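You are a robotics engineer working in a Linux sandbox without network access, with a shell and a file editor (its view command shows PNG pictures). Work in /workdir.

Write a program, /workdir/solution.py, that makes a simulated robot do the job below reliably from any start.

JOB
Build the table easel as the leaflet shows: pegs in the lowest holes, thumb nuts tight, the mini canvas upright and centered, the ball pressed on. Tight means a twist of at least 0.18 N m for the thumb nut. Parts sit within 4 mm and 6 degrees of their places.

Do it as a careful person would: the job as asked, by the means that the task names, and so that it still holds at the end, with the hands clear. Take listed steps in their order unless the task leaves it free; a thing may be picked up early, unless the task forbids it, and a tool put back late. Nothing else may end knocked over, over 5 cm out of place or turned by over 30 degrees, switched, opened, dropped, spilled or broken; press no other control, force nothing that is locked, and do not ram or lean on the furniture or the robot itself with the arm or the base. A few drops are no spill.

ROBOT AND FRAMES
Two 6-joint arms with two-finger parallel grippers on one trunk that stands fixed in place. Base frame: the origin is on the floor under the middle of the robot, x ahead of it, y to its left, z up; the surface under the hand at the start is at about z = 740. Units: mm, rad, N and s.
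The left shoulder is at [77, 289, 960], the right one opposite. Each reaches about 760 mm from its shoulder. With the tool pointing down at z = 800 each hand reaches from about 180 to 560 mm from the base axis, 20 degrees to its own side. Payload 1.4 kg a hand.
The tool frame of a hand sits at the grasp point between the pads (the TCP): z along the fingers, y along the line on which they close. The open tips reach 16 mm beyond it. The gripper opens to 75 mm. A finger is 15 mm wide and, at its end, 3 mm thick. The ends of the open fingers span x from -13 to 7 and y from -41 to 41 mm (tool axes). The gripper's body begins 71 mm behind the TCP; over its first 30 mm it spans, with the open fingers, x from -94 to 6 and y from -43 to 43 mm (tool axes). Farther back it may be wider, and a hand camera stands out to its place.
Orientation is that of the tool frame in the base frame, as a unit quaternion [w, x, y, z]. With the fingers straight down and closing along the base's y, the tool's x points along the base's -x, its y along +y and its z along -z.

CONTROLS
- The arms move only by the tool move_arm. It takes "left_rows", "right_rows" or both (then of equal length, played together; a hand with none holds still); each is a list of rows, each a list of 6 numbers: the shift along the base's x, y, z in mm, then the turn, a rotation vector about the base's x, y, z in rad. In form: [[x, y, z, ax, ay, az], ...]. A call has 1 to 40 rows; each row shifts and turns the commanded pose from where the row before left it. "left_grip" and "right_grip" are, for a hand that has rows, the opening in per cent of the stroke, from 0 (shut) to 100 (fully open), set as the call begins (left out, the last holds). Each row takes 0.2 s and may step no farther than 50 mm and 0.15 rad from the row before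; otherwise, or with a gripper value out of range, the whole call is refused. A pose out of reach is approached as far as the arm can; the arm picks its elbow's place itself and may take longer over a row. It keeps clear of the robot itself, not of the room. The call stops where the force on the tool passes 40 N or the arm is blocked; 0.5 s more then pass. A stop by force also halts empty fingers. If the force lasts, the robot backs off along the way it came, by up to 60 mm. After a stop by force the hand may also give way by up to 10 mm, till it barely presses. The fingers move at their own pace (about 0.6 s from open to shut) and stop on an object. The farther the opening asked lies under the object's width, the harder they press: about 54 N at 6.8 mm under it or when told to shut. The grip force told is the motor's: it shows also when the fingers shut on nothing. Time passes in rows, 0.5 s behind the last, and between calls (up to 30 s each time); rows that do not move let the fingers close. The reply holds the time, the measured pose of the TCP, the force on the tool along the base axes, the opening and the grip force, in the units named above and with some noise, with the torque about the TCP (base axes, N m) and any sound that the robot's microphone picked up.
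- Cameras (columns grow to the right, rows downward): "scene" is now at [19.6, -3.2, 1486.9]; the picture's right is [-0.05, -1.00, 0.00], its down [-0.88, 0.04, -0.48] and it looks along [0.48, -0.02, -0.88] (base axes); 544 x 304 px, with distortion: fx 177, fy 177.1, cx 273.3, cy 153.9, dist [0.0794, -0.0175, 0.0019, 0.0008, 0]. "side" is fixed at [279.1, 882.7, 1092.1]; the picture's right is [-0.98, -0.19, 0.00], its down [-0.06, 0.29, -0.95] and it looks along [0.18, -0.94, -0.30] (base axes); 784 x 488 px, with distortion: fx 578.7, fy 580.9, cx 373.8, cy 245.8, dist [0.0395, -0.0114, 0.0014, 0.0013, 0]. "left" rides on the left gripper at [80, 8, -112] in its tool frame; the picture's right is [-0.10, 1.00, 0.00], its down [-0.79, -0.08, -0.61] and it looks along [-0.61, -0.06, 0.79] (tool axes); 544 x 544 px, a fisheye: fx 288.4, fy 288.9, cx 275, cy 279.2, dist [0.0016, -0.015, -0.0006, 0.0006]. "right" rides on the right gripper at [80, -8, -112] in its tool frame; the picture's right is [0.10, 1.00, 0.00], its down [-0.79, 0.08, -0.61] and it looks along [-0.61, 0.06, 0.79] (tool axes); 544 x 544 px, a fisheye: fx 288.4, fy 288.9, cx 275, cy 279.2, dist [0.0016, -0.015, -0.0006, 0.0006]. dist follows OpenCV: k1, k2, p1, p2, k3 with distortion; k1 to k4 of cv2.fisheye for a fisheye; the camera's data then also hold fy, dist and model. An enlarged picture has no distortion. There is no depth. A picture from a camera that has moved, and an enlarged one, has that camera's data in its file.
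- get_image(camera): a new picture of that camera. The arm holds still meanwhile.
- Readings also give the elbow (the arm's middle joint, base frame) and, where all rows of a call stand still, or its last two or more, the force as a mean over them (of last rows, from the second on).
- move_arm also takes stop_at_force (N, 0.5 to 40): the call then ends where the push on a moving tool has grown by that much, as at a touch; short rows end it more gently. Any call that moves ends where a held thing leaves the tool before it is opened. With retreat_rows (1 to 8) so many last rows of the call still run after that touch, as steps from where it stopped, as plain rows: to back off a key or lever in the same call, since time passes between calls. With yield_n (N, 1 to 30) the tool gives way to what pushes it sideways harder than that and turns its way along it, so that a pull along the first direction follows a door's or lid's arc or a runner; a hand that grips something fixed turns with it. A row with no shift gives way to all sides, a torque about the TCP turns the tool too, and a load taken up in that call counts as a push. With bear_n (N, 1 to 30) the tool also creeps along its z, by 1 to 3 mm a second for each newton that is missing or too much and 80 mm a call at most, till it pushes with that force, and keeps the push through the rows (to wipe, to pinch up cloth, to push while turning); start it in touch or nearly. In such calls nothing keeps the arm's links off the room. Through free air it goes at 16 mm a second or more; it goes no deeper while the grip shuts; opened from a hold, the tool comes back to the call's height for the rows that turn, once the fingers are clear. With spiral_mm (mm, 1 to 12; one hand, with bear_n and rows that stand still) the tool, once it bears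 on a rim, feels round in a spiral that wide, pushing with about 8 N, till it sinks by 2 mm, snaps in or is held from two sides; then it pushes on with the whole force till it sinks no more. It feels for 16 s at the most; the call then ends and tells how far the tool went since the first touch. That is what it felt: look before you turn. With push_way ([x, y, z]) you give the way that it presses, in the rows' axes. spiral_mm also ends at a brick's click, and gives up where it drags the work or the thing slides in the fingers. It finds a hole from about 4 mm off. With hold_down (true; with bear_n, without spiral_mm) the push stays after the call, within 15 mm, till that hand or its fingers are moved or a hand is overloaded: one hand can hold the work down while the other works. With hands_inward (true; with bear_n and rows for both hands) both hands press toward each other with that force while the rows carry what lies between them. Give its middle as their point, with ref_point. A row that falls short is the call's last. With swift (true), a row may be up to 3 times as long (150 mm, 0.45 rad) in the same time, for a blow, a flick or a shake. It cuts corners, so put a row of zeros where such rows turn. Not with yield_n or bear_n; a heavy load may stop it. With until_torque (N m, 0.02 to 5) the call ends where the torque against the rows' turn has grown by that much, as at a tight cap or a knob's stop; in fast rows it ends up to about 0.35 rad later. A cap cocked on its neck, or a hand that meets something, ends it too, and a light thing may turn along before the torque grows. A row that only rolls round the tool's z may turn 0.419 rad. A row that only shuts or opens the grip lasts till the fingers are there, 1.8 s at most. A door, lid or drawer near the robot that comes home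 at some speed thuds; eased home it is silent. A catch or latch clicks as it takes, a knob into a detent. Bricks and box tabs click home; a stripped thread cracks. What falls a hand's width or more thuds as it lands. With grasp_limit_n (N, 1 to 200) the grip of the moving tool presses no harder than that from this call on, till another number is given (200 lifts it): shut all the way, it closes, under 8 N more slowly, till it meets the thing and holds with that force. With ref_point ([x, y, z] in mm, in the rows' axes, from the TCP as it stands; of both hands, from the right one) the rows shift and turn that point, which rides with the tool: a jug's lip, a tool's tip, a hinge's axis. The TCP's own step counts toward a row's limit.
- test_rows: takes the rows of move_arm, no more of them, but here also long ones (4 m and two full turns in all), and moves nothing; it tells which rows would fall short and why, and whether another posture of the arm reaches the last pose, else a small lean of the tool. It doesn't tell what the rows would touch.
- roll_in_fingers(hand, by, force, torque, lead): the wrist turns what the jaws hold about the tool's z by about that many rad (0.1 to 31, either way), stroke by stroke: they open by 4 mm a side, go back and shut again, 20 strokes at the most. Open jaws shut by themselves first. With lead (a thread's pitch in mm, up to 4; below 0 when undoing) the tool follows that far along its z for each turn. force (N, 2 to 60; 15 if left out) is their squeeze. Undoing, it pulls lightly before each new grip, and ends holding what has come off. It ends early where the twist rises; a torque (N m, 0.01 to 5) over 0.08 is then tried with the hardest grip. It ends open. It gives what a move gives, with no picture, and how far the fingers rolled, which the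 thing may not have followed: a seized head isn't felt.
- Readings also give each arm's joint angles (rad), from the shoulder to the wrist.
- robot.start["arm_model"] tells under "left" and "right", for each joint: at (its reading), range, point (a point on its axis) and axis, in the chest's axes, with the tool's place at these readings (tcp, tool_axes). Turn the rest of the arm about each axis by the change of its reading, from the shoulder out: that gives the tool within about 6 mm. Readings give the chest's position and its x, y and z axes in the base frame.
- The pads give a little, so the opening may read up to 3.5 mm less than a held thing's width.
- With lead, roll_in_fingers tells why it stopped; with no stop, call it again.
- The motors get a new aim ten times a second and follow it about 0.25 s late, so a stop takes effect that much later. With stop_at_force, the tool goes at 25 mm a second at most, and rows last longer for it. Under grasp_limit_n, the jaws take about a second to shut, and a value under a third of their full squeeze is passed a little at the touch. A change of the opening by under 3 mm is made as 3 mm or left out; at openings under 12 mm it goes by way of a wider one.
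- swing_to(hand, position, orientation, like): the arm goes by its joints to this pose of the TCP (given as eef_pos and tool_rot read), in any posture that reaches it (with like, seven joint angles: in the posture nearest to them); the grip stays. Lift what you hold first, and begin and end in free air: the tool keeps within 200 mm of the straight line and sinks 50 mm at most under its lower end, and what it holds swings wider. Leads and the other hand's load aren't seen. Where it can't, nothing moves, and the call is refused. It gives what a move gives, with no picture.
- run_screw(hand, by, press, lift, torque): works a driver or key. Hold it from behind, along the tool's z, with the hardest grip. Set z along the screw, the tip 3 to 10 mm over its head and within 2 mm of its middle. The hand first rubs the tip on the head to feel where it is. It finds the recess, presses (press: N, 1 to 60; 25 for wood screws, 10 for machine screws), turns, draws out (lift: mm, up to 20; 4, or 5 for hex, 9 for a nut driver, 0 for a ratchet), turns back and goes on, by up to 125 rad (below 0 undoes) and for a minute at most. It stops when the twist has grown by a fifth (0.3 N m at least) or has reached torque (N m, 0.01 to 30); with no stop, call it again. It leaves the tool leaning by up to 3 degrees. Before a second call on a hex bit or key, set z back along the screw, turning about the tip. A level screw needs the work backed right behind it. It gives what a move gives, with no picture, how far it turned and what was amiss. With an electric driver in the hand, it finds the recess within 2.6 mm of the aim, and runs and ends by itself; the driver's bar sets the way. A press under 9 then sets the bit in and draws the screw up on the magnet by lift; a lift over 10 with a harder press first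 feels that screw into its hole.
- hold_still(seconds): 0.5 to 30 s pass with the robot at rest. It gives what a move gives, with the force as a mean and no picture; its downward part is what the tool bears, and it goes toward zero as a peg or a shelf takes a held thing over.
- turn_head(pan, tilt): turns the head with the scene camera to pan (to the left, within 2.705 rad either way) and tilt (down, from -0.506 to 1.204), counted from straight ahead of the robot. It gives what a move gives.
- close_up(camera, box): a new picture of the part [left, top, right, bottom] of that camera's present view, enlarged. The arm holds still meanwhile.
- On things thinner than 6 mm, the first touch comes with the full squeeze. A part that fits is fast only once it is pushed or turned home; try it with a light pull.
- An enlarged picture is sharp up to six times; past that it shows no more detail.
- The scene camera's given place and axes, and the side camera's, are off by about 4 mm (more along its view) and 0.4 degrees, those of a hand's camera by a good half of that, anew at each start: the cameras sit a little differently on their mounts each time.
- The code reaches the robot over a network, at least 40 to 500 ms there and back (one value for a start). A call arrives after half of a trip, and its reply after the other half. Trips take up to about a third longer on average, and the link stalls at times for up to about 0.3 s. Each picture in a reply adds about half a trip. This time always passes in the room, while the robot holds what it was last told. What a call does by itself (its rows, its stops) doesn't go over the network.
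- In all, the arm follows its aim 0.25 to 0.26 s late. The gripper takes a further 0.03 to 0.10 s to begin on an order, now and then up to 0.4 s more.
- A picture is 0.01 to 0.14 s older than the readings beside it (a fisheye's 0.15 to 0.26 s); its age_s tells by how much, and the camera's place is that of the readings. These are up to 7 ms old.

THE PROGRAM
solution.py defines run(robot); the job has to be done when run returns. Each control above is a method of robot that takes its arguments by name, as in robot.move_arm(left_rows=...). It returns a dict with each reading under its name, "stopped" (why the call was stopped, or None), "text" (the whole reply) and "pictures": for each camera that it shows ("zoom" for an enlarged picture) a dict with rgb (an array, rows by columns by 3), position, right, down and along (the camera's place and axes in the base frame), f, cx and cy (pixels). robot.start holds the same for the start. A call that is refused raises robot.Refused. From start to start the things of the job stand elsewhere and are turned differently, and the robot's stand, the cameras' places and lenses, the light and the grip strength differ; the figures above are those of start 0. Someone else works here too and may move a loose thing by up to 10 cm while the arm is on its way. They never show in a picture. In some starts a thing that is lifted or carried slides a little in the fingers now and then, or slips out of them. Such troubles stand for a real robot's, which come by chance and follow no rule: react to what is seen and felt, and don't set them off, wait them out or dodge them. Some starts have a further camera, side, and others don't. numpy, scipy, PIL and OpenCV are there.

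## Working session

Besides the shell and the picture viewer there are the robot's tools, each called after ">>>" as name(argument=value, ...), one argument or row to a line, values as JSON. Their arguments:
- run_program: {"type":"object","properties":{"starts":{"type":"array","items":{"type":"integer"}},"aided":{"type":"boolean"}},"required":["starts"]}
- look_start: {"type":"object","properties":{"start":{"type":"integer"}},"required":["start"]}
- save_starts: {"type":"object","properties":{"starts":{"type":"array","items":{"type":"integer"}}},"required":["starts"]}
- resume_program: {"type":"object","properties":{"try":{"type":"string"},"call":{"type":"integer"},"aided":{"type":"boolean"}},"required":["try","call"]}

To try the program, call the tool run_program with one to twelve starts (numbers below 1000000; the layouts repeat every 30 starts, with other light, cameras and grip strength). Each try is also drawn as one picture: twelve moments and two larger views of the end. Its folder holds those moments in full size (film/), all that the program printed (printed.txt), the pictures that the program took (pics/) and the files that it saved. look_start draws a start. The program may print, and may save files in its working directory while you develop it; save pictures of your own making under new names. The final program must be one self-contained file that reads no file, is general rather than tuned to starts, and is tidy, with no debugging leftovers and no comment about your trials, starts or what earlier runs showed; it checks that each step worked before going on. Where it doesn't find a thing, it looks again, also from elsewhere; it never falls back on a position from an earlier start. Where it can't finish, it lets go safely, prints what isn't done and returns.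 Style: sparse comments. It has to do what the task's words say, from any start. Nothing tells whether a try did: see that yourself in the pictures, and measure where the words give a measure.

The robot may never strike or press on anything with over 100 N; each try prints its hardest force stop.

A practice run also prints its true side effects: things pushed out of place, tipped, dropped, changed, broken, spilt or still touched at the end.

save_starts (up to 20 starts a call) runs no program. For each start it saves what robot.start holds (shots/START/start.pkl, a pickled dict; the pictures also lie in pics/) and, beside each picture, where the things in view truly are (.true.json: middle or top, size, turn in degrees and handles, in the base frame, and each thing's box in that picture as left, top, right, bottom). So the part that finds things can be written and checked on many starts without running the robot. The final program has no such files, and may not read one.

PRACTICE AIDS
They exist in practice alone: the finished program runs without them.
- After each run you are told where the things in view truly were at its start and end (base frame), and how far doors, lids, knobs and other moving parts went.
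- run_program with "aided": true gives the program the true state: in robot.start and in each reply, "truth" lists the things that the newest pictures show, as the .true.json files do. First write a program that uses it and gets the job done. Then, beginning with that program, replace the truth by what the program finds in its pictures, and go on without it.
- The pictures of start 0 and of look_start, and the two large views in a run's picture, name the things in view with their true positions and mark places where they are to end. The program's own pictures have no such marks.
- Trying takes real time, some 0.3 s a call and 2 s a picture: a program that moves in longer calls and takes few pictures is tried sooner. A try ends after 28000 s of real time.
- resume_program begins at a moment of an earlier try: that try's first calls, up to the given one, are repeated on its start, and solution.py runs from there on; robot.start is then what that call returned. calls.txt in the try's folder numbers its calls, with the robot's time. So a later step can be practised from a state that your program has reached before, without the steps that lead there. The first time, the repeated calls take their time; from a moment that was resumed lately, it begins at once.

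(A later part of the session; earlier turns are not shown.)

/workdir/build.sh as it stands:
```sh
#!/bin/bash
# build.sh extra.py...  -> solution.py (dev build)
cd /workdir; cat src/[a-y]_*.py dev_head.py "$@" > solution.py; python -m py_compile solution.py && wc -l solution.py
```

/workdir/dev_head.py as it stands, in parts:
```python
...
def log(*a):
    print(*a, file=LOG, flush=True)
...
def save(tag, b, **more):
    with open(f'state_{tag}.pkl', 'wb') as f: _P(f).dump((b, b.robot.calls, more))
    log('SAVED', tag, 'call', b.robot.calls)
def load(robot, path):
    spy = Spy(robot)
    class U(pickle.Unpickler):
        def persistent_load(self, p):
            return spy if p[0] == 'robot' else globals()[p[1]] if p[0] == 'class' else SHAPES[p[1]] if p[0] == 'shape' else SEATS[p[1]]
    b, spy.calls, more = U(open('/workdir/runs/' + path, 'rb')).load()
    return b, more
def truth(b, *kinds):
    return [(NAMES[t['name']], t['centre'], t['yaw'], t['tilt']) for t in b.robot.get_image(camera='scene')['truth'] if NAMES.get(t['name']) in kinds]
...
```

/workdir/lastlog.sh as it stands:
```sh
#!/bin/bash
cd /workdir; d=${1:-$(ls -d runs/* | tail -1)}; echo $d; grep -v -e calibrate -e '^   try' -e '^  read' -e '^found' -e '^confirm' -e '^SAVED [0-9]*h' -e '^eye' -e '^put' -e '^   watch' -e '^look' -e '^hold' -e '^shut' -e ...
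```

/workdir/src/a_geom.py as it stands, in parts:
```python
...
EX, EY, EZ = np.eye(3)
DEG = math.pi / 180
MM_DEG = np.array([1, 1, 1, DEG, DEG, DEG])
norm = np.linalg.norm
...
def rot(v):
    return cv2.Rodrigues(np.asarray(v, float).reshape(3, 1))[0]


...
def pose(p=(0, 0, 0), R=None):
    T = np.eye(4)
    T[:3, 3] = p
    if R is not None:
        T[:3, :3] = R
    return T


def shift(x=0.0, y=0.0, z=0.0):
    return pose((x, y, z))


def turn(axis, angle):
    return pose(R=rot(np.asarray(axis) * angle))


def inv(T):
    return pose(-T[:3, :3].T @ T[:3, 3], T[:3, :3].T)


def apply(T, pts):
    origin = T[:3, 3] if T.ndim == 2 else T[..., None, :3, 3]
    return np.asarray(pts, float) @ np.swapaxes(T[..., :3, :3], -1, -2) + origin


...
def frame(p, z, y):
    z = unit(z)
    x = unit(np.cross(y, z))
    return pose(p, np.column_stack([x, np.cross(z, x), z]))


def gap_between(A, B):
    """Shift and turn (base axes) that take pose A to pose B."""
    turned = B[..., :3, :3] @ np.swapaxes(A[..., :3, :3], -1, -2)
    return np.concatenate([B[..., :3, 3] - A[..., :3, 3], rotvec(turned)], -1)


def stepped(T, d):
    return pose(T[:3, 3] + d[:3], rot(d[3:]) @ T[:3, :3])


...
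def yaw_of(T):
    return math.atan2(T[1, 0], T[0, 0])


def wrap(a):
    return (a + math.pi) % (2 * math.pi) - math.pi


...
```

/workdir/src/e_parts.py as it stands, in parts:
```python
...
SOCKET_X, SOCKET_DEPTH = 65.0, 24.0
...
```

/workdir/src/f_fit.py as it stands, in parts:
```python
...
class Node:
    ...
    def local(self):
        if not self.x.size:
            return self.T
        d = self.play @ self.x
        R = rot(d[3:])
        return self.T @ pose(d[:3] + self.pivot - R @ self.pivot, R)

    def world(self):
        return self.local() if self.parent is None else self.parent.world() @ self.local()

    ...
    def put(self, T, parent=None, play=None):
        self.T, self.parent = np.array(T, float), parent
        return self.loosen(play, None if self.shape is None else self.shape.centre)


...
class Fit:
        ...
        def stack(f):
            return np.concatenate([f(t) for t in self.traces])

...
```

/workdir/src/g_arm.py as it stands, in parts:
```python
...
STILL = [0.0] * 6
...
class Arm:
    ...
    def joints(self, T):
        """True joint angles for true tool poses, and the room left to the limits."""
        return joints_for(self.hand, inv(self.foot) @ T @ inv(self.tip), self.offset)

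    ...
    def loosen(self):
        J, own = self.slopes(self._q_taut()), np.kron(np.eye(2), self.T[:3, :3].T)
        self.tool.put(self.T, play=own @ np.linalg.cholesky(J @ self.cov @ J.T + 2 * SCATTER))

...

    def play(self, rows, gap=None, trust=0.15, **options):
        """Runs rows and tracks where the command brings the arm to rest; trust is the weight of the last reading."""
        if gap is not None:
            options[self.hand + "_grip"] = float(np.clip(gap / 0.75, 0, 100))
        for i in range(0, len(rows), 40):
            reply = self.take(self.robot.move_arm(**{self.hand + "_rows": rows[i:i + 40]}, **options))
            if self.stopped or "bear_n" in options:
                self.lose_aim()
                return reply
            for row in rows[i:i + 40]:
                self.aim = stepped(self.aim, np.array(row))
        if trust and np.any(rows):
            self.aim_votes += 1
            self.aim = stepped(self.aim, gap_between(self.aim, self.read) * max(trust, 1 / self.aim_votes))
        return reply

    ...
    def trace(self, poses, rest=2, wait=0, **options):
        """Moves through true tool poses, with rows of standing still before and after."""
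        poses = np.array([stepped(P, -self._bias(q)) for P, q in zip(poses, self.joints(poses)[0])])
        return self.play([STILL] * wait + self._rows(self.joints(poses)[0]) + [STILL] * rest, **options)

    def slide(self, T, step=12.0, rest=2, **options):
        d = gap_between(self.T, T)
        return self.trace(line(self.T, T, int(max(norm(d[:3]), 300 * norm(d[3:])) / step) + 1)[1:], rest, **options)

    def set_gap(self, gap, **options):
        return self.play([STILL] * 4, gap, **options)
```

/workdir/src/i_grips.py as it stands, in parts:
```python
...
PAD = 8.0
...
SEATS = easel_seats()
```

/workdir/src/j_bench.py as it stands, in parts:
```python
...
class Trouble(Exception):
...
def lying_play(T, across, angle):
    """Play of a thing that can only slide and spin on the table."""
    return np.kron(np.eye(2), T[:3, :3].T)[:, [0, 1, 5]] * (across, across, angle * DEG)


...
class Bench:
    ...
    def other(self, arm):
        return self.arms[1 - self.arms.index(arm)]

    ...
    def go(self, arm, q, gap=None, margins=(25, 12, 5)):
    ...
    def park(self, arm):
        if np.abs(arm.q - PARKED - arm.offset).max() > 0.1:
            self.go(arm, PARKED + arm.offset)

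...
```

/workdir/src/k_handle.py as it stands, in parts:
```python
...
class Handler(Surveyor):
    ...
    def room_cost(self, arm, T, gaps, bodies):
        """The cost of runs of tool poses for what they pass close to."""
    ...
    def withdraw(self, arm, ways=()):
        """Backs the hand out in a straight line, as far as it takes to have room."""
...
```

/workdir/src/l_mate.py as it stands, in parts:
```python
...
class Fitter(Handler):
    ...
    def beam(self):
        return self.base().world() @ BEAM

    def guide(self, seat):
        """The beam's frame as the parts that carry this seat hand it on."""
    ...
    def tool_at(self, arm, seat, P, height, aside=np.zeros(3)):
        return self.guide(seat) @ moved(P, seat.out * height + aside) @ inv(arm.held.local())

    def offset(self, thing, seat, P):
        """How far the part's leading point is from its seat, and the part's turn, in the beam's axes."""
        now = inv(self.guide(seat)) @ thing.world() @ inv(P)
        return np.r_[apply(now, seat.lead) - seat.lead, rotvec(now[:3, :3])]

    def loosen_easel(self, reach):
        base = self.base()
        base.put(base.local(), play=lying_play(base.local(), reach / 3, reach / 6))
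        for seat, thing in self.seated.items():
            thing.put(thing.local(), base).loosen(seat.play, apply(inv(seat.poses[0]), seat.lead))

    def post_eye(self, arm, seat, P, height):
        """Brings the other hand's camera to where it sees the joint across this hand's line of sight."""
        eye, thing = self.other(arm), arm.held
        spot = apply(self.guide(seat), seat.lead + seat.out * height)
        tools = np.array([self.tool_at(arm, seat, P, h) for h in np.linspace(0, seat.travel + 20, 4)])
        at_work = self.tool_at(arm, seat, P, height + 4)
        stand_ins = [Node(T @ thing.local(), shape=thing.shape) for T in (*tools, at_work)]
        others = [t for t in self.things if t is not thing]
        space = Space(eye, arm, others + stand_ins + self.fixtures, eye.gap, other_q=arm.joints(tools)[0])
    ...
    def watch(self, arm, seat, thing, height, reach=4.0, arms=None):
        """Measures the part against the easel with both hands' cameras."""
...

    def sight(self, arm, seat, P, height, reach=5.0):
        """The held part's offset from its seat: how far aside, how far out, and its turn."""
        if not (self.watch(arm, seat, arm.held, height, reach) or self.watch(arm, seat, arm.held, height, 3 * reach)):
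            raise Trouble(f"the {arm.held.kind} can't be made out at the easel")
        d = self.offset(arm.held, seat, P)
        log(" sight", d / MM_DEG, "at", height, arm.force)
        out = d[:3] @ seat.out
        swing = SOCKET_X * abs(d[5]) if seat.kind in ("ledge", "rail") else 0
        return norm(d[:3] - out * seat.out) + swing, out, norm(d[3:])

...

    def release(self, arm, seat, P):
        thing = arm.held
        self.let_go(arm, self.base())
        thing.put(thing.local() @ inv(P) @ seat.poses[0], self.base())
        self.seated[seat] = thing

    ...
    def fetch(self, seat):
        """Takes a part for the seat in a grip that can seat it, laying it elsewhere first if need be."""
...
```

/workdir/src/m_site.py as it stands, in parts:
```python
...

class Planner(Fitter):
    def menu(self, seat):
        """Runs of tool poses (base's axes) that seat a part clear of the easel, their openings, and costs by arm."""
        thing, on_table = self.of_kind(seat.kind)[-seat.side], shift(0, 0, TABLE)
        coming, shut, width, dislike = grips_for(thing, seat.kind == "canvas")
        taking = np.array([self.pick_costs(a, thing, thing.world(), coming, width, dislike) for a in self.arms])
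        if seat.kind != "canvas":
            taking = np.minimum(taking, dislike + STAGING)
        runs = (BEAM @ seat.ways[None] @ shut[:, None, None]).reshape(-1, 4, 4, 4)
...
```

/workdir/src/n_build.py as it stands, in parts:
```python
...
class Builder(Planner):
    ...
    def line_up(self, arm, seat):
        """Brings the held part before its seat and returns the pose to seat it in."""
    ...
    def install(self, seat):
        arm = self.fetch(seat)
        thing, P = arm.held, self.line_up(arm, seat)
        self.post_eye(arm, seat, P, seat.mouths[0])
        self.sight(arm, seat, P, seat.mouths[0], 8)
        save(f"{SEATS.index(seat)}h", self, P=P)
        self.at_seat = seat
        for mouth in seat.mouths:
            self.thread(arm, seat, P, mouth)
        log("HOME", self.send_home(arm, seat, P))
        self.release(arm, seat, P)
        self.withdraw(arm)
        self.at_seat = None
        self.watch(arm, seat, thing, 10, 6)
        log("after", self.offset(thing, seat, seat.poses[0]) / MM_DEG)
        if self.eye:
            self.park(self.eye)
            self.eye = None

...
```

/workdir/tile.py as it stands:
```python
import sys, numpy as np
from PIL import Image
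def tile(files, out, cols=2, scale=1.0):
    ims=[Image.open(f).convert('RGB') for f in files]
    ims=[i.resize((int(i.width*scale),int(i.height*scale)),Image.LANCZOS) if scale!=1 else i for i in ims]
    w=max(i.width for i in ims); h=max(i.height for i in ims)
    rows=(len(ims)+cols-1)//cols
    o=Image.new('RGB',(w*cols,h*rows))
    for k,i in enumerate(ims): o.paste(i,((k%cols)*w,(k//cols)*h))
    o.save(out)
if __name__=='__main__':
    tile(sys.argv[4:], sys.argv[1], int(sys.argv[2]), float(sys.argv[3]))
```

```bash
cd /workdir && d=$(ls -d runs/* | tail -1); grep -v -e watch -e shown -e '^left' -e chest $d/log.txt | cut -c1-250; cat $d/printed.txt
```

```text
0 twist 0.125 lag -0.8 [2.63 1.28 1.42] None []
1 twist 0.114 lag -0.8 [-2.34 -2.5  -0.13] None [('base', -180.0), ('upright', 0.0), ('upright', -2.0), ('nut', 109.0)]
2 twist 0.092 lag -1.3 [0.53 0.24 0.47] None []
3 twist 0.134 lag -1.0 [-1.55 -1.53 -0.12] None [('base', -180.0), ('upright', 0.0), ('upright', -2.0), ('nut', 104.0)]
4 twist 0.136 lag -1.3 [4.09 2.83 0.99] None []
5 twist 0.135 lag -1.3 [ 0.72 -0.19  1.03] None [('base', -180.0), ('upright', 0.0), ('upright', -2.0), ('nut', 100.0)]
6 twist 0.161 lag -1.3 [3.61 2.29 2.58] None []
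7 twist 0.257 lag -1.7 [-1.36 -1.69 -0.09] None [('base', -180.0), ('upright', 0.0), ('upright', -2.0), ('nut', 95.0)]
8 twist 0.246 lag -2.1 [-2.28 -2.65 -0.22] None []
9 twist 0.24 lag -1.9 [-3.49 -3.59  0.13] None [('base', 180.0), ('upright', 0.0), ('upright', -3.0), ('nut', 90.0)]
10 twist 0.259 lag -1.9 [-1.32 -1.5  -0.19] None []
11 twist 0.308 lag -2.5 [3.78 2.66 1.21] None [('base', 180.0), ('upright', 0.0), ('upright', -3.0), ('nut', 86.0)]
12 twist 0.357 lag -2.6 [3.6  2.35 1.04] None []
13 twist 0.399 lag -2.6 [3.57 2.55 1.37] None [('base', 179.0), ('upright', -1.0), ('upright', -4.0), ('nut', 81.0)]
14 twist 0.346 lag -2.5 [-0.71 -1.21  1.23] None []
15 twist 0.442 lag -2.9 [3.89 2.43 2.88] None [('base', 178.0), ('upright', -2.0), ('upright', -5.0), ('nut', 76.0)]
16 twist 0.362 lag -2.4 [-2.52 -2.3   0.12] None []
17 twist 0.368 lag -2.4 [-0.26 -0.81  1.4 ] None [('base', 173.0), ('upright', -7.0), ('upright', -9.0), ('nut', 71.0)]
18 twist 0.399 lag -2.5 [-0.75 -1.44  0.2 ] None []
19 twist 0.405 lag -2.7 [ 0.59 -0.29  1.27] None [('base', 170.0), ('upright', -10.0), ('upright', -13.0), ('nut', 66.0)]
20 twist 0.43 lag -3.5 [-0.2  -0.89  1.1 ] None []
21 twist 0.438 lag -3.1 [2.5  1.14 3.05] None [('base', 167.0), ('upright', -13.0), ('upright', -15.0), ('nut', 62.0)]
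22 twist 0.364 lag -2.4 [-3.71 -3.51 -0.57] None []
23 twist 0.444 lag -3.1 [2.39 1.51 2.98] None [('base', 163.0), ('upright', -17.0), ('upright', -19.0), ('nut', 57.0)]
24 twist 0.377 lag -2.4 [1.01 1.24 2.31] None []
25 twist 0.378 lag -2.9 [1.2  1.32 2.85] None [('base', 159.0), ('upright', -21.0), ('upright', -24.0), ('nut', 52.0)]
26 twist 0.389 lag -2.8 [-0.09 -0.67  1.03] None []
27 twist 0.338 lag -2.5 [-3.57 -3.18 -0.08] None [('base', 155.0), ('upright', -25.0), ('upright', -28.0), ('nut', 47.0)]
28 twist 0.316 lag -2.5 [-4.13 -3.5   0.02] None []
29 twist 0.381 lag -2.6 [-0.04  0.55  2.11] None [('base', 150.0), ('upright', -30.0), ('upright', -32.0), ('nut', 42.0)]
time: 1011.8
right_eef_pos: [401.7, 35.5, 946.5]
right_tool_rot: [0.124, 0.054, 0.987, 0.091]
right_wrist_force: [0.0, -0.6, 0.7]
right_mean force: [-0.04, 0.55, 2.11]
right_wrist_torque: [-0.15, -0.19, 0.35]
right_finger_gap: 24.2
right_gripper_force: 60.0
right_joint angles: [0.724, 0.661, 0.0, 1.082, 1.093, 1.614, 0.827]
right_elbow: [196.1, -179.2, 1168.0]
right joints allow a turn about the tool's z of: [1.047, -2.967]
head pan, tilt: [0.002, 1.068]
[('base', [345.0, 77.0, 764.0], 150.0, 0), ('upright', [295.0, 119.0, 848.0], -30.0, 10), ('upright', [407.0, 54.0, 848.0], -30.0, 10), ('nut', [445.0, -241.0, 747.0], -155.0, 0), ('nut', [400.0, 41.0, 930.0], 45.0, 10)]
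```

```bash
cd /workdir && python - <<'EOF'
p='src/g_arm.py'; s=open(p).read()
s=s.replace('''    def play(self, rows, gap=None, trust=0.15, **options):
        """Runs rows and tracks where the command brings the arm to rest; trust is the weight of the last reading."""
''','''    def play(self, rows, gap=None, trust=0.15, pushing=None, **options):
        """Runs rows and tracks where the command brings the arm to rest.

        trust is the weight of the last reading, which tells nothing along a direction of pushing.
        """
''')
s=s.replace('''            self.aim = stepped(self.aim, gap_between(self.aim, self.read) * max(trust, 1 / self.aim_votes))
''','''            d = gap_between(self.aim, self.read)
            if pushing is not None:
                d = np.r_[d[:3] - (d[:3] @ pushing) * pushing, 0, 0, 0]
            self.aim = stepped(self.aim, d * max(trust, 1 / self.aim_votes))
''')
open(p,'w').write(s)

p='src/l_mate.py'; s=open(p).read()
old=s[s.index('    def sight(self'):s.index('    def release(self')]
new='''    def sight(self, arm, seat, P, height, reach=5.0, aside=0):
        """How far the held part is beside its way in, and how far out from its seat."""
        if not (self.watch(arm, seat, arm.held, height, reach) or self.watch(arm, seat, arm.held, height, 3 * reach)):
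            raise Trouble(f"the {arm.held.kind} can't be made out at the easel")
        d = self.offset(arm.held, seat, P)
        log(" sight", d / MM_DEG, "at", height, arm.force)
        out = d[:3] @ seat.out
        swing = SOCKET_X * abs(d[5]) if seat.kind in ("ledge", "rail") else 0
        return norm(d[:3] - out * seat.out - aside) + swing, out

    def thread(self, arm, seat, P, mouth):
        """Gets the held part's leading end into a mouth; the run-up takes the slack out of the joints."""
        aside, way = np.zeros(3), self.guide(seat)[:3, :3] @ seat.out
        for attempt in range(8):
            for height in (12, 8, 4.5):
                arm.slide(self.tool_at(arm, seat, P, mouth + height, aside), 5, 1, trust=0.6)
            for height in (3, 2.2, 1.5):
                if self.sight(arm, seat, P, mouth, 5, aside)[0] < seat.capture * (1.2 - height / 5):
                    break
                arm.slide(self.tool_at(arm, seat, P, mouth + height, aside), 5, 1, trust=0.6)
            for bite in (4, 5.5):
                arm.slide(self.tool_at(arm, seat, P, mouth - bite, aside), 3, 1, trust=0.5, pushing=way)
                if self.sight(arm, seat, P, mouth, 7)[1] < mouth - 2:
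                    return
            log("MISS")
            arm.slide(self.tool_at(arm, seat, P, mouth + 17), 5, 0, trust=0)
            aside = np.cross(seat.out, self.rng.normal(size=3)) * 0.15 * attempt
        raise Trouble(f"the {arm.held.kind} doesn't go in")

    def send_home(self, arm, seat, P):
        for beyond in (1.5, 4, 7):
            arm.slide(self.tool_at(arm, seat, P, -beyond), 4, trust=0)
            if self.sight(arm, seat, P, 8, 7)[1] < 1.3:
                return True
        return False

'''
s=s.replace(old,new); open(p,'w').write(s)

open('src/l_nut.py','w').write('''

# ---------------------------------------------------------------- the thumb nuts

NOTCH = 7.5 * DEG
NUT_PITCHES = np.arange(-6, 7) * NOTCH
NUT_GRIPS = np.array([frame((0, 0, 13), rot(EY * a) @ -EZ, EY) @ shift(z=-PAD) for a in NUT_PITCHES])
NUT_GAP, TWIST = 37.0, 0.28


class Fastener(Fitter):
    def nut_frame(self, seat):
        return pose(self.seated[seat].world()[:3, 3], self.beam()[:3, :3])

    def stroke_plan(self, seat):
        """The arm, the grip and the angle of the longest stroke round the stud."""
        grips = np.array([turn(EZ, -a * NOTCH) for a in range(48)]) @ NUT_GRIPS[:, None]
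        T = self.nut_frame(seat) @ grips
        runs = np.stack([T, T @ shift(z=-30)], 2)
        bodies = [t for t in self.things if t is not self.seated[seat]] + self.fixtures
        plans = []
        for arm in self.arms:
            q, room = arm.joints(runs)
            ok = (room > (0.12, 0.05)).all(-1) & (np.abs(q - np.roll(q, 1, 1)).max((2, 3)) < 0.35)
            ok[ok] = self.room_cost(arm, runs[ok], np.full(ok.sum(), NUT_GAP + 3), bodies) < 3
            notches = np.cumprod([np.roll(ok, -k, 1) for k in range(22)], 0).sum(0) - 1
            merit = notches - 2 * np.abs(NUT_PITCHES)[:, None]
            best = np.unravel_index(merit.argmax(), merit.shape)
            plans.append((merit[best], arm, grips[best], notches[best] * NOTCH))
        _, arm, grip, span = max(plans, key=lambda p: p[0])
        if span < 2 * NOTCH:
            raise Trouble("no hand can turn the nut")
        return arm, grip, span

    def wind(self, arm, seat, grip, angle, pace=NOTCH, **options):
        """Swings the hand round the stud to that angle from the start of its stroke."""
        W = self.nut_frame(seat) @ shift(z=-1)
        now = -wrap(yaw_of(inv(W) @ arm.T @ inv(grip)) + 1.5) + 1.5
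        angles = np.linspace(now, angle, int(abs(angle - now) / pace) + 2)[1:]
        return arm.trace([W @ turn(EZ, -a) @ grip for a in angles], 1, 3, **options)

    def tighten(self, seat):
        nut = self.seated[seat]
        arm, grip, span = self.stroke_plan(seat)
        log("STROKE", arm.hand, span / DEG)
        self.park(self.other(arm))
        self.go(arm, arm.joints(self.nut_frame(seat) @ grip @ shift(z=-30))[0], NUT_GAP + 3)
        for back in (12, 0):
            self.find_seated(arm, seat)
            arm.slide(self.nut_frame(seat) @ grip @ shift(z=-back), 6, trust=0.4)
        turned, unseen, snug = 0.0, 0.0, False
        while turned < 60:
            if snug:
                reply = self.wind(arm, seat, grip, min(span, 26 * DEG), 1.5 * DEG, gap=0, trust=0, until_torque=TWIST)
            else:
                reply = self.wind(arm, seat, grip, span, gap=0, trust=0, until_torque=0.14)
            twist = np.dot(reply[arm.hand + "_wrist_torque"], self.beam()[:3, 2])
            met, gripped = "torque" in (arm.stopped or ""), 21 < arm.gap < 28
            log("  stroke", snug, met, round(twist, 2), arm.gap, arm.force)
            if not gripped or arm.stopped and not met:
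                arm.set_gap(NUT_GAP)
                raise Trouble("the fingers lost the nut")
            tight, snug = snug and (met or twist > TWIST + 0.04), met or twist > 0.2
            self.wind(arm, seat, grip, 0, gap=NUT_GAP, trust=0.3)
            turned, unseen = turned + span, unseen + span + 7 * snug
            if unseen > 7:
                unseen, height = 0.0, self.find_seated(arm, seat)[2]
                if tight and height < 2:
                    return self.withdraw(arm)
        raise Trouble("the nut doesn't get tight")

    def find_seated(self, arm, seat):
        """Where a part that has been put in lies from its seat."""
        thing = self.seated[seat]
        if not (self.watch(arm, seat, thing, 10, 6) or self.watch(arm, seat, thing, 10, 16)):
            raise Trouble(f"the {thing.kind} isn't to be seen in its place")
        d = self.offset(thing, seat, seat.poses[0])
        log(" seated", d / MM_DEG)
        return d
''')
p='src/m_site.py'; s=open(p).read(); s=s.replace("class Planner(Fitter)","class Planner(Fastener)"); open(p,'w').write(s)
p='src/n_build.py'; s=open(p).read()
s=s.replace('''        log("HOME", self.send_home(arm, seat, P))
''','''        if seat.kind != "nut":
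            log("HOME", self.send_home(arm, seat, P))
        else:
            arm.slide(self.tool_at(arm, seat, P, 3), 3, trust=0)
''')
open(p,'w').write(s)
EOF
cat > x9.py <<'EOF'
def run(robot):
    b, more = load(robot, '018_start3/state_6.pkl')
    for n in (6, 7):
        b.install(SEATS[n])
        b.tighten(SEATS[n])
        log(truth(b, 'nut', 'base'))
        save(f'{n + 1}', b)
    for n in (8, 9, 10):
        b.install(SEATS[n]); save(f'{n + 1}', b)
        log(truth(b, SEATS[n].kind, 'base', 'holder'))
EOF
./build.sh x9.py
```

```text
2274 solution.py
```

>>> resume_program(
  try="018_start3",
  call=454,
  aided=true,
)

```text
start 3: the program ran to its end; ended at 1444 s after 298 calls; force stops 0; side effects: none; picture: runs/025_start3/film.png
truly, at the start (base frame, mm): easel base middle [486.0, 133.0, 764.0], turned -156.0 degrees; easel upright middle [363.0, 415.0, 748.0], turned 0.0 degrees; ledge peg middle [492.0, -24.0, 747.0], turned -146.0 degrees; easel upright middle [436.0, 426.0, 748.0], turned 24.0 degrees; ledge peg middle [395.0, -169.0, 747.0], turned 33.0 degrees; canvas ledge middle [410.0, -91.0, 750.0], turned 179.0 degrees; cross rail middle [527.0, -323.0, 748.0], turned 169.0 degrees; easel mast middle [302.0, 467.0, 746.0], turned 3.0 degrees; mini canvas middle [600.0, 466.0, 821.0], turned -121.0 degrees; canvas clamp middle [589.0, -83.0, 753.0], turned 146.0 degrees; thumb nut middle [445.0, -241.0, 747.0], turned -155.0 degrees; thumb nut middle [311.0, -10.0, 747.0], turned 108.0 degrees; mast ball middle [389.0, -232.0, 751.0], turned 161.0 degrees; peg holder middle [310.0, -200.0, 755.0], turned -90.0 degrees
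truly, at the end (base frame, mm): easel base middle [334.0, 41.0, 764.0], turned 178.0 degrees; easel upright middle [270.0, 55.0, 848.0], turned -4.0 degrees; ledge peg middle [270.0, 67.0, 803.0], turned 174.0 degrees; easel upright middle [399.0, 50.0, 848.0], turned -3.0 degrees; ledge peg middle [400.0, 62.0, 803.0], turned 170.0 degrees; canvas ledge middle [336.0, 71.0, 821.0], turned 178.0 degrees; cross rail middle [335.0, 39.0, 916.0], turned 178.0 degrees; easel mast middle [334.0, 44.0, 887.0], turned -2.0 degrees; mini canvas middle [336.0, 68.0, 898.0], turned 177.0 degrees; canvas clamp middle [333.0, 41.0, 976.0], turned 178.0 degrees; thumb nut middle [269.0, 40.0, 931.0], turned 124.0 degrees; thumb nut middle [399.0, 35.0, 931.0], turned 93.0 degrees; mast ball middle [389.0, -232.0, 751.0], turned 161.0 degrees; peg holder middle [310.0, -200.0, 755.0], turned -90.0 degrees; canvas holder middle [601.0, 466.0, 755.0], turned -121.0 degrees
```

```bash
cd /workdir && ./lastlog.sh | grep -v "stroke False False" | cut -c1-170
```

```text
runs/025_start3
DIRECT nut right 1.7 [[-0.97, 0.0, 0.26, -2.15], [0.0, 1.0, 0.0, 0.0], [-0.26, 0.0, -0.97, 19.01]]
line up [2.02]
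w1 sight [-0.81 -1.54 32.22  0.6  -0.31 -0.47] at 11.599999999999994 [-0.27 -0.93  0.1 ]
w2 sight [ 0.61 -0.19 17.72 -0.27  0.15  0.13] at 11.599999999999994 [ 0.2 -0.3 -0.2]
w3 sight [ 0.63  0.18 15.68 -0.2  -0.03  0.25] at 11.599999999999994 [-1.4 -1.6 -1.6]
w4 sight [ 0.39  1.98  7.58 -0.73 -0.53 -0.22] at 11.599999999999994 [-2.2 -2.8 -1. ]
w5after [-0.26  2.79  6.14 -0.99 -0.37 -0.03]
STROKE right 157.5
w6 seated [ 0.04  0.56  5.74 -1.27 -0.5  -0.17]
w7 seated [ 0.42 -0.36  5.87 -1.17 -0.4  -0.4 ]
w8 seated [ 0.27  0.29  4.06 -1.75 -0.55 -0.67]
w9 seated [-0.03 -0.49  3.24 -1.04 -0.41  0.16]
w10 seated [-0.03  0.14  1.27 -1.96 -0.69 -0.61]
w11 seated [ 0.23 -0.87  0.16 -1.28 -0.74  0.4 ]
   # 523 move_arm stopped in row 24 (right hand): the torque grew by the amount asked; the commanded pose is now the measured one
  stroke False True -0.02 24.2 [3.8 1.7 1.1]
w12 seated [ 0.27 -0.72 -0.82 -1.44 -0.96  0.36]
   # 526 move_arm stopped in row 13 (right hand): the torque grew by the amount asked; the commanded pose is now the measured one
  stroke True True 0.13 23.9 [-2.9 -1.8  0.3]
w13 seated [ 0.06 -0.75 -1.01 -1.75 -0.98  0.46]
[('base', [337.0, 44.0, 764.0], 178.0, 0), ('nut', [445.0, -241.0, 747.0], -155.0, 0), ('nut', [402.0, 38.0, 931.0], 93.0, 10)]
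SAVED 7 call 530
DIRECT nut right 1.95 [[-1.0, 0.0, 0.0, 0.0], [0.0, 1.0, 0.0, 0.0], [0.0, 0.0, -1.0, 19.0]]
line up [1.13]
w14 sight [-0.42  0.55 32.06  0.61  0.32 -0.09] at 11.599999999999994 [-0.71 -2.04 -0.57]
w15 sight [-0.03  0.55 16.64 -0.09 -0.02  0.08] at 11.599999999999994 [-2.3 -0.9 -1.1]
w16 sight [-0.02 -0.26  6.59 -0.41 -0.1  -0.4 ] at 11.599999999999994 [0.4 0.1 0.6]
w17after [-0.1   0.12  6.51 -0.04 -0.25 -0.62]
STROKE right 157.5
w18 seated [ 0.03  0.41  7.11  0.08 -0.63 -0.62]
w19 seated [ 0.    0.16  7.24  0.05 -0.71 -0.62]
w20 seated [-0.49 -0.95  6.21  0.02 -0.69 -0.62]
w21 seated [-1.09 -1.23  4.5   0.17 -0.84 -0.62]
w22 seated [-1.27 -0.71  3.21 -0.04 -0.87 -0.62]
w23 seated [-1.34 -1.25  1.63  0.05 -0.78 -0.62]
   # 596 move_arm stopped in row 24 (right hand): the torque grew by the amount asked; the commanded pose is now the measured one
  stroke False True -0.15 24.6 [-2.8 -2.4  0.6]
w24 seated [-0.94 -1.55  0.93  0.2  -0.76 -0.62]
   # 599 move_arm stopped in row 15 (right hand): the torque grew by the amount asked; the commanded pose is now the measured one
  stroke True True -0.13 24.6 [1.  4.7 1.1]
w25 seated [-0.66 -1.05  0.78  0.05 -0.73 -0.62]
[('base', [334.0, 41.0, 764.0], 178.0, 0), ('nut', [269.0, 39.0, 930.0], 124.0, 11), ('nut', [399.0, 34.0, 930.0], 93.0, 11)]
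SAVED 8 call 603
DIRECT mast left 1.95 [[0.0, -1.0, 0.0, 0.0], [-0.0, 0.0, 1.0, -12.0], [-1.0, -0.0, -0.0, 185.0]]
line up [0.]
w26 sight [ -3.74   0.2  183.47  -0.36   0.14   0.37] at 164.4 [-1.56  0.53 -1.25]
w27 sight [  1.43   0.27 167.92   0.27  -0.25  -0.34] at 164.4 [ 0.4 -0.3  1.4]
w28 sight [ -0.03  -0.1  159.62   0.17   0.02  -0.22] at 164.4 [ 0.5 -0.5  1.5]
w29 sight [-0.42 -1.45 71.21 -0.63  0.33 -0.05] at 69.0 [0.3 0.  0.5]
w30 sight [-1.29 -1.33 70.26 -0.2   0.28  0.27] at 69.0 [-0.4  0.3  0.1]
w31 sight [-0.73  0.1  63.09  0.09  0.07  0.53] at 69.0 [0.5 0.2 1. ]
w32 sight [-0.33 -0.89 27.48 -0.28  0.07 -0.26] at 24.0 [1.3 0.3 1.3]
w33 sight [-0.11  0.6  18.76  0.35 -0.07 -0.39] at 24.0 [-0.2  0.2 -0.2]
w34 sight [-0.05 -0.44 -3.38 -0.02  0.05 -0.27] at 8 [ 0.23 -0.45  1.53]
HOME True
w35after [-0.11 -0.49 -3.37 -0.44  0.38 -0.11]
SAVED 9 call 656
[('base', [334.0, 41.0, 764.0], 178.0, 0), ('mast', [334.0, 45.0, 887.0], -2.0, 11)]
DIRECT canvas left 1.62 [[0.79, 0.0, -0.61, 37.87], [0.0, -1.0, 0.0, 0.0], [-0.61, -0.0, -0.79, 139.35]]
line up [0.12]
w36 sight [ 2.8   0.03 24.57 -0.14 -0.6  -0.09] at 8 [-0.97  2.75 -1.95]
w37 sight [ 0.15 -0.34 11.49 -0.08 -0.24  0.32] at 8 [ 0.9 -1.2 -0.5]
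w38 sight [-0.58 -2.21  2.55 -0.41 -0.24  0.16] at 8 [ 0.5 -2.9  0.3]
w39 sight [-0.58 -2.13  0.45 -0.34 -0.33  0.11] at 8 [-0.24 -2.15  7.56]
HOME True
w40after [-0.87 -0.89  0.96 -0.85 -0.31 -0.54]
SAVED 10 call 688
[('base', [334.0, 41.0, 764.0], 178.0, 0), ('canvas', [336.0, 68.0, 898.0], 177.0, 79)]
DIRECT clamp right 0.72 [[0.0, 1.0, 0.0, 0.0], [0.87, 0.0, -0.5, 20.0], [-0.5, 0.0, -0.87, 24.93]]
line up [0.]
w41 sight [-0.17  0.4  70.05  0.04 -0.06 -0.22] at 36.5 [0.95 0.   0.61]
w42 sight [ 1.53  1.27 42.13 -0.06 -0.28  0.11] at 36.5 [ 0.8 -0.5  1.3]
w43 sight [ 1.05  0.66 38.83 -0.34 -0.16  0.13] at 36.5 [1.5 1.1 1.6]
w44 sight [ 2.5  -0.22 36.27 -1.55  1.3  -0.05] at 36.5 [ 2.4 -0.1  5. ]
w45 sight [ 2.29 -0.49 36.39 -1.24  0.42 -0.12] at 36.5 [-2.5 -3.1  3.6]
MISS
w46 sight [-1.41  0.36 41.03 -0.2  -0.65  0.24] at 36.5 [1.2 0.2 0.4]
w47 sight [ 1.6  -2.25 37.87  0.84 -0.69  0.31] at 36.5 [2.4 1.4 1. ]
w48 sight [ 2.47 -1.16 37.85  0.43 -0.07  0.04] at 36.5 [1.8 1.8 0.8]
w49 sight [ 0.47  0.96 33.7  -0.06  0.01 -0.2 ] at 36.5 [1.1 1.3 0.1]
w50 sight [ 0.68 -0.14 13.96  0.25  0.03  0.09] at 7 [ 0.2 -0.9  0.3]
w51 sight [ 0.52 -0.07  2.69  0.16  0.39 -0.  ] at 7 [2.2 1.9 2.4]
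w52 sight [ 0.63 -0.38 -0.32 -0.54  0.08 -0.08] at 8 [-0.01 -0.48  1.95]
HOME True
w53after [ 0.61 -0.6  -0.9  -2.48 -0.18 -0.42]
SAVED 11 call 751
[('base', [334.0, 41.0, 764.0], 178.0, 0), ('clamp', [333.0, 41.0, 976.0], 178.0, 13), ('holder', [601.0, 466.0, 755.0], -121.0, 0)]
```

View /workdir/runs/025_start3/film.png

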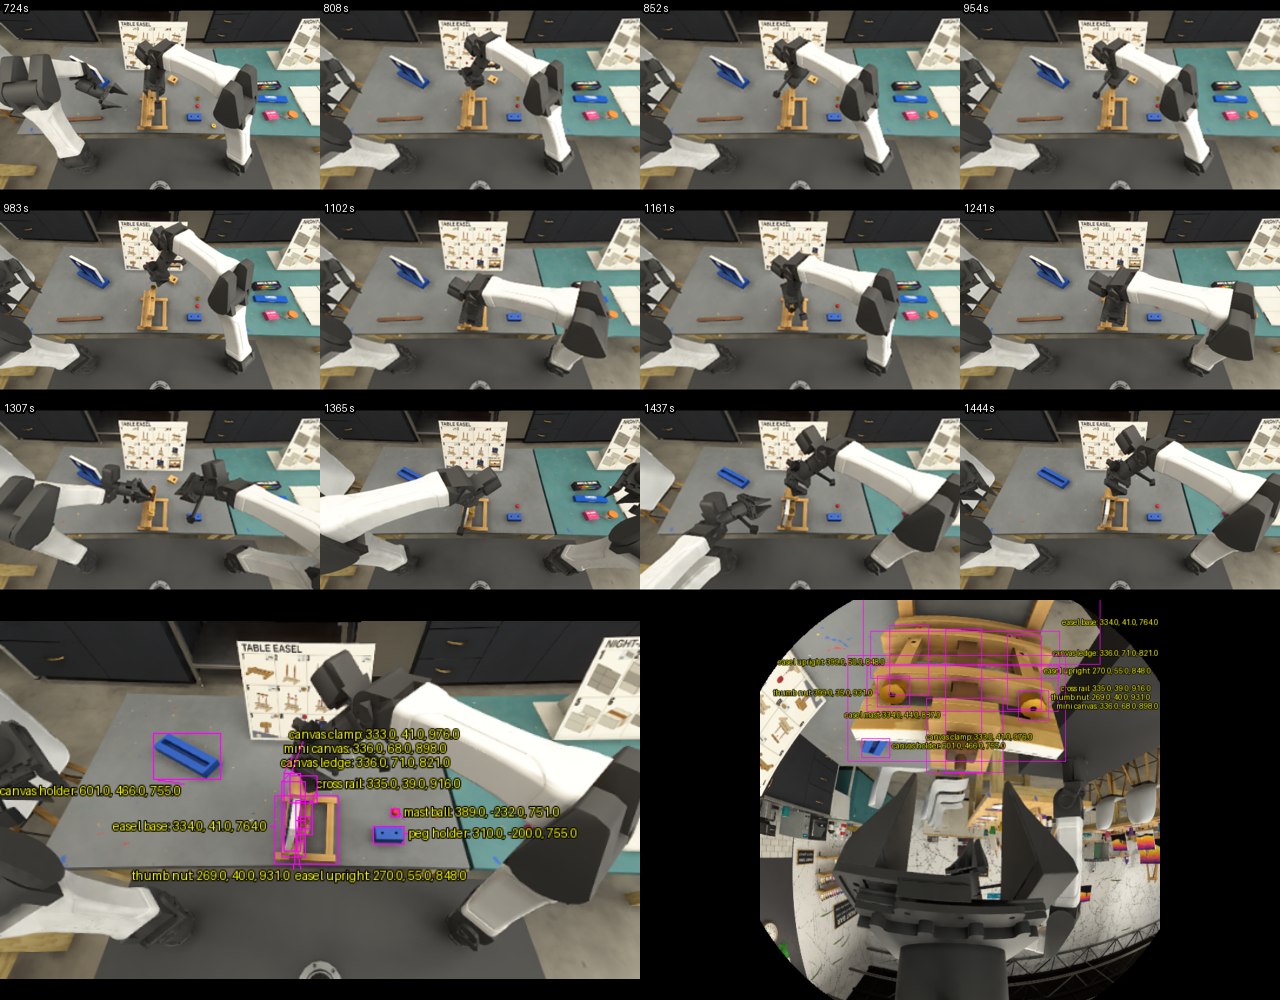

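```bash
cd /workdir && d=runs/025_start3; python tile.py /tmp/t.jpg 2 0.75 $d/w027.jpg $d/w034.jpg $d/w044.jpg $d/w053.jpg; grep -B2 -e "shown 34" -e "shown 44" -e "shown 33" -e "shown 27" $d/log.txt | grep watch | cut -c1-400; grep "hold mast" $d/log.txt
```

```text
   watch mast [('mast', 0.89), ('base', 0.0), ('upright', 0.89), ('upright', 0.79), ('peg', 0.0), ('peg', 0.0), ('ledge', 0.95), ('rail', 0.95), ('nut', 0.81), ('nut', 0.85)] [array([-0.18, -0.33,  0.2 ,  0.01,  0.  , -0.08]), array([-0.16,  0.19, -0.08,  0.01, -0.06, -0.02])]
   watch mast [('mast', 0.89), ('base', 0.83), ('upright', 0.92), ('upright', 0.95), ('peg', 0.71), ('peg', 0.79), ('ledge', 0.85), ('rail', 0.97), ('nut', 0.84), ('nut', 0.82)] [array([ 0.09,  0.3 , -0.25, -0.01, -0.35, -0.08]), array([ 0.22,  0.11, -0.23,  0.1 , -0.14, -0.15])]
   watch mast [('mast', 0.84), ('base', 0.8), ('upright', 0.93), ('upright', 0.93), ('peg', 0.71), ('peg', 0.83), ('ledge', 0.79), ('rail', 0.97), ('nut', 0.84), ('nut', 0.84)] [array([ 0.38, -0.04,  0.14,  0.09, -0.31, -0.01]), array([ 0.08,  0.26,  0.14,  0.09, -0.06, -0.16])]
   watch clamp [('clamp', 0.92), ('base', 0.0), ('upright', 0.0), ('upright', 0.0), ('peg', 0.0), ('peg', 0.0), ('ledge', 0.0), ('rail', 0.93), ('nut', 0.86), ('nut', 0.89), ('mast', 0.8), ('canvas', 0.87)] [array([-0.28, -0.11, -0.42,  0.06, -0.13, -0.03]), array([ 0.03,  0.2 , -0.  ,  0.01, -0.  ,  0.02])]
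hold mast 0.98 [-0.15  0.42  0.57 -0.22 -0.44 -0.01] 20.9
hold mast 0.89 [ 0.15  1.18 -1.08 -0.21  0.17 -0.  ] 20.9
```

View /tmp/t.jpg

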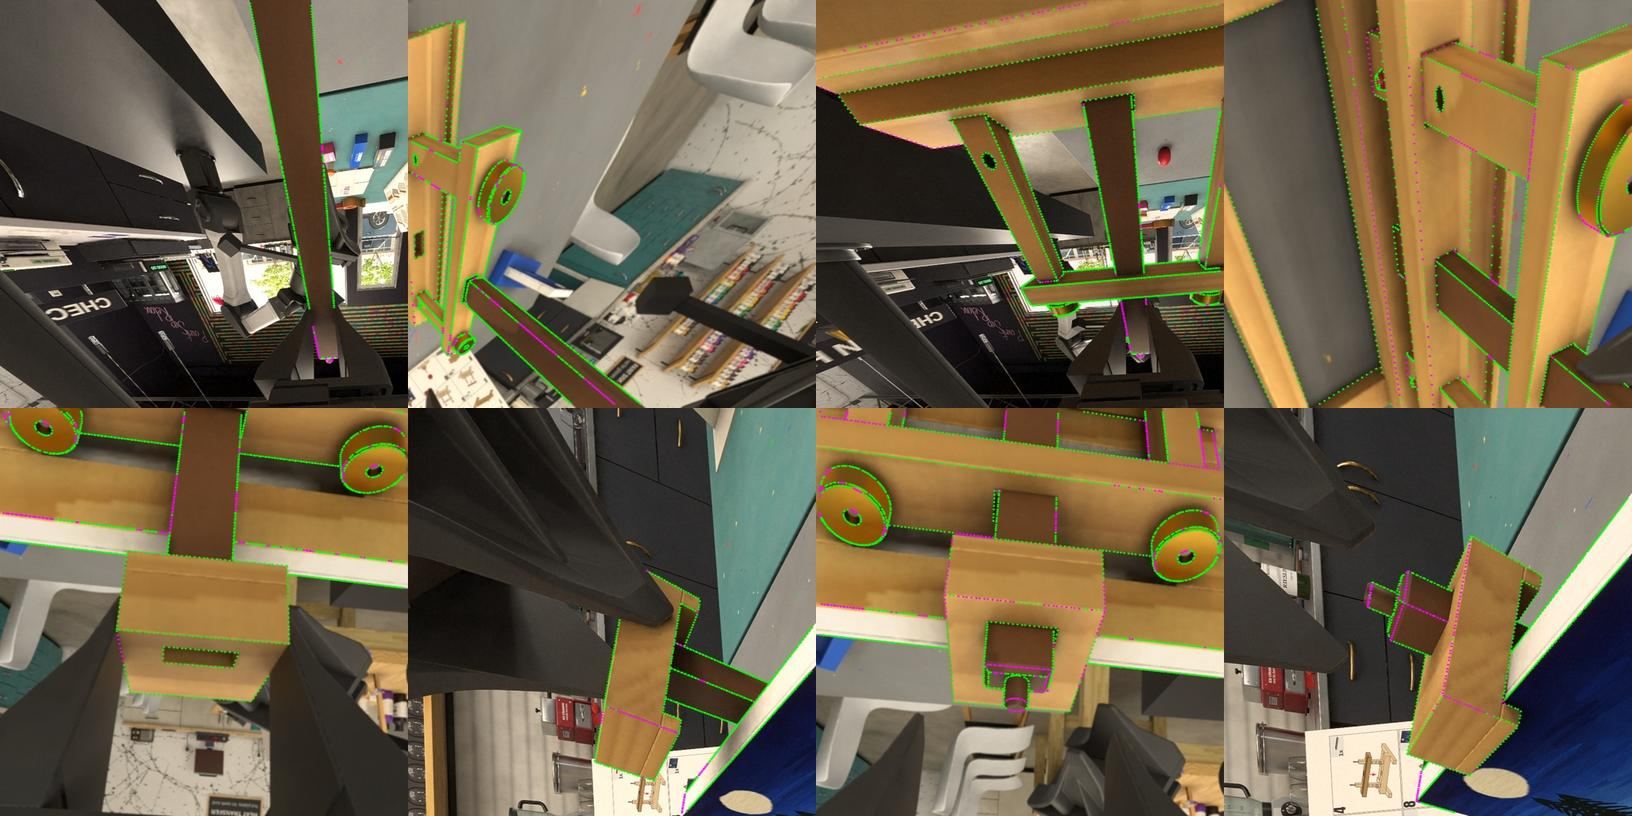

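```bash
cd /workdir && python - <<'EOF'
p='src/l_mate.py'; s=open(p).read()
old=s[s.index('    def loosen_easel(self'):s.index('    def post_eye(self')]
new='''    def loosen_easel(self, reach):
        """Frees the easel's parts for a fit, starting from poses that their joints allow."""
        base = self.base()
        base.put(base.local(), play=lying_play(base.local(), reach / 3, reach / 6))
        for seat, thing in self.seated.items():
            limit = 3 * np.array(seat.play) * MM_DEG + 1e-3
            d = np.clip(self.offset(thing, seat, seat.poses[0]), -limit, limit)
            d[:3] += seat.out * (max(-1, self.offset(thing, seat, seat.poses[0])[:3] @ seat.out) - d[:3] @ seat.out)
            T = self.guide(seat) @ pose(seat.lead + d[:3], rot(d[3:])) @ shift(*-seat.lead) @ seat.poses[0]
            thing.put(inv(base.world()) @ T, base).loosen(seat.play, apply(inv(seat.poses[0]), seat.lead))

'''
s=s.replace(old,new); open(p,'w').write(s)
EOF
cat > x9.py <<'EOF'
def run(robot):
    b, more = load(robot, '025_start3/state_11.pkl')
    seat = SEATS[11]
    arm = b.fetch(seat)
    thing, P = arm.held, b.line_up(arm, seat)
    b.post_eye(arm, seat, P, seat.mouths[0])
    mouth = seat.mouths[0]
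    b.sight(arm, seat, P, mouth, 8)
    b.sight(arm, seat, P, mouth, 5)
    save('11h', b, P=P)
    for height in (12, 8, 4.5, 3, 2):
        arm.slide(b.tool_at(arm, seat, P, mouth + height), 5, 1, trust=0.6)
        if height < 5: b.sight(arm, seat, P, mouth)
    for h in (5, 2, -2, -6, -10, -14):
        arm.slide(b.tool_at(arm, seat, P, h), 3, 2, trust=0)
        out = b.sight(arm, seat, P, mouth)[1]
        log(truth(b, 'ball', 'mast', 'base'))
    b.release(arm, seat, P)
    b.withdraw(arm)
    b.find_seated(arm, seat)
    log(truth(b, 'ball', 'mast', 'base'))
EOF
./build.sh x9.py
```

```text
2290 solution.py
```

>>> resume_program(
  try="025_start3",
  call=751,
  aided=true,
)

```text
start 3: the program ran to its end; ended at 1506 s after 59 calls; force stops 0; side effects: none; picture: runs/026_start3/film.png
truly, at the start (base frame, mm): easel base middle [486.0, 133.0, 764.0], turned -156.0 degrees; easel upright middle [363.0, 415.0, 748.0], turned 0.0 degrees; ledge peg middle [492.0, -24.0, 747.0], turned -146.0 degrees; easel upright middle [436.0, 426.0, 748.0], turned 24.0 degrees; ledge peg middle [395.0, -169.0, 747.0], turned 33.0 degrees; canvas ledge middle [410.0, -91.0, 750.0], turned 179.0 degrees; cross rail middle [527.0, -323.0, 748.0], turned 169.0 degrees; easel mast middle [302.0, 467.0, 746.0], turned 3.0 degrees; mini canvas middle [600.0, 466.0, 821.0], turned -121.0 degrees; canvas clamp middle [589.0, -83.0, 753.0], turned 146.0 degrees; thumb nut middle [445.0, -241.0, 747.0], turned -155.0 degrees; thumb nut middle [311.0, -10.0, 747.0], turned 108.0 degrees; mast ball middle [389.0, -232.0, 751.0], turned 161.0 degrees; peg holder middle [310.0, -200.0, 755.0], turned -90.0 degrees
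truly, at the end (base frame, mm): easel base middle [334.0, 41.0, 764.0], turned 178.0 degrees; easel upright middle [270.0, 55.0, 848.0], turned -4.0 degrees; ledge peg middle [270.0, 68.0, 803.0], turned 174.0 degrees; easel upright middle [399.0, 50.0, 848.0], turned -3.0 degrees; ledge peg middle [400.0, 62.0, 803.0], turned 170.0 degrees; canvas ledge middle [336.0, 72.0, 821.0], turned 178.0 degrees; cross rail middle [335.0, 40.0, 916.0], turned 178.0 degrees; easel mast middle [334.0, 45.0, 887.0], turned -2.0 degrees; mini canvas middle [336.0, 68.0, 898.0], turned 177.0 degrees; canvas clamp middle [334.0, 41.0, 976.0], turned 177.0 degrees; thumb nut middle [269.0, 41.0, 931.0], turned 124.0 degrees; thumb nut middle [399.0, 35.0, 931.0], turned 93.0 degrees; mast ball middle [333.0, 21.0, 1016.0], turned 160.0 degrees; peg holder middle [310.0, -200.0, 755.0], turned -90.0 degrees
```

```bash
cd /workdir && ./lastlog.sh | cut -c1-200
```

```text
runs/026_start3
DIRECT ball right 0.35 [[-0.97, 0.0, 0.26, -2.16], [0.0, 1.0, 0.0, 0.0], [-0.26, 0.0, -0.97, 19.07]]
line up [0.]
w1 sight [ 0.2  -0.1  27.35  0.86 -0.31  0.73] at 8.5 [-1.07 -1.61 -0.94]
w2 sight [ 0.16 -0.04 27.35  1.16 -0.27  0.89] at 8.5 [-1.07 -1.61 -0.94]
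w3 sight [-0.06  0.32 13.39  0.8   0.27  0.02] at 8.5 [1.5 1.7 1.7]
w4 sight [ 1.09  0.55 11.77  0.37 -0.1   0.04] at 8.5 [-2.9 -2.3 -2.7]
w5 sight [-0.37 -0.12 10.44  0.49  0.65 -0.01] at 8.5 [2.2 1.1 0.8]
w6 sight [0.07 0.58 6.2  1.58 1.09 0.  ] at 8.5 [1.31 1.47 1.7 ]
[('base', [334.0, 41.0, 764.0], 178.0, 0), ('mast', [334.0, 44.0, 887.0], -2.0, 11), ('ball', [332.0, 19.0, 1020.0], 177.0, 13)]
w7 sight [-0.22  0.41  2.17  1.42  0.84 -0.21] at 8.5 [2.87 3.01 3.55]
[('base', [334.0, 41.0, 764.0], 178.0, 0), ('mast', [334.0, 44.0, 887.0], -2.0, 11), ('ball', [333.0, 19.0, 1016.0], 177.0, 14)]
w8 sight [-0.33  0.44  1.81 -0.57  1.13 -0.31] at 8.5 [1.34 1.23 5.81]
[('base', [334.0, 41.0, 764.0], 178.0, 0), ('mast', [335.0, 45.0, 887.0], -2.0, 10), ('ball', [334.0, 21.0, 1016.0], 177.0, 16)]
w9 sight [-0.48  0.26  1.15 -1.73  0.72 -0.26] at 8.5 [-1.92 -3.24  8.5 ]
[('base', [334.0, 41.0, 764.0], 178.0, 0), ('mast', [335.0, 47.0, 887.0], -2.0, 10), ('ball', [336.0, 24.0, 1016.0], 177.0, 17)]
w10 sight [-0.49  0.35  1.   -2.45  0.87 -0.08] at 8.5 [-1.63 -5.77 13.57]
[('base', [334.0, 41.0, 764.0], 178.0, 0), ('mast', [335.0, 48.0, 888.0], -2.0, 9), ('ball', [336.0, 28.0, 1016.0], 177.0, 17)]
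w11 sight [-0.19 -1.25  0.98 -2.16  1.11  0.51] at 8.5 [-0.72 -6.37 21.16]
[('base', [334.0, 41.0, 764.0], 178.0, 0), ('mast', [336.0, 50.0, 888.0], -2.0, 8), ('ball', [336.0, 32.0, 1017.0], 178.0, 16)]
w13 seated [ 0.2  -0.27  1.34  0.99 -0.53  0.32]
[('base', [334.0, 41.0, 764.0], 178.0, 0), ('mast', [334.0, 45.0, 887.0], -2.0, 10), ('ball', [333.0, 21.0, 1016.0], 160.0, 10)]
```

```bash
cd /workdir && grep '#' runs/026_start3/log.txt; grep SAVED runs/026_start3/log.txt; cat > x9.py <<'EOF'
def tr(b):
    log([t for t in truth(b, 'ball', 'mast')])
def run(robot):
    b, more = load(robot, '026_start3/state_11h.pkl')
    seat, P = SEATS[11], more['P']
    arm = next(a for a in b.arms if a.held); thing = arm.held
    mouth = seat.mouths[0]
    b.thread(arm, seat, P, mouth)
    for force in (0, 4, 8, 14, 22, 30):
        arm.slide(b.tool_at(arm, seat, P, 0), 3, 2, trust=0)
        if force:
            r = arm.play([STILL] * 10, bear_n=force, push_way=list(-b.guide(seat)[:3, 2]))
            log('bear', force, arm.force, arm.stopped)
        b.sight(arm, seat, P, mouth)
        tr(b)
        arm.slide(b.tool_at(arm, seat, P, 7), 3, 2, trust=0)
        log('pulled', arm.force); tr(b)
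EOF
./build.sh x9.py
```

```text
SAVED 11h call 766
2286 solution.py
```

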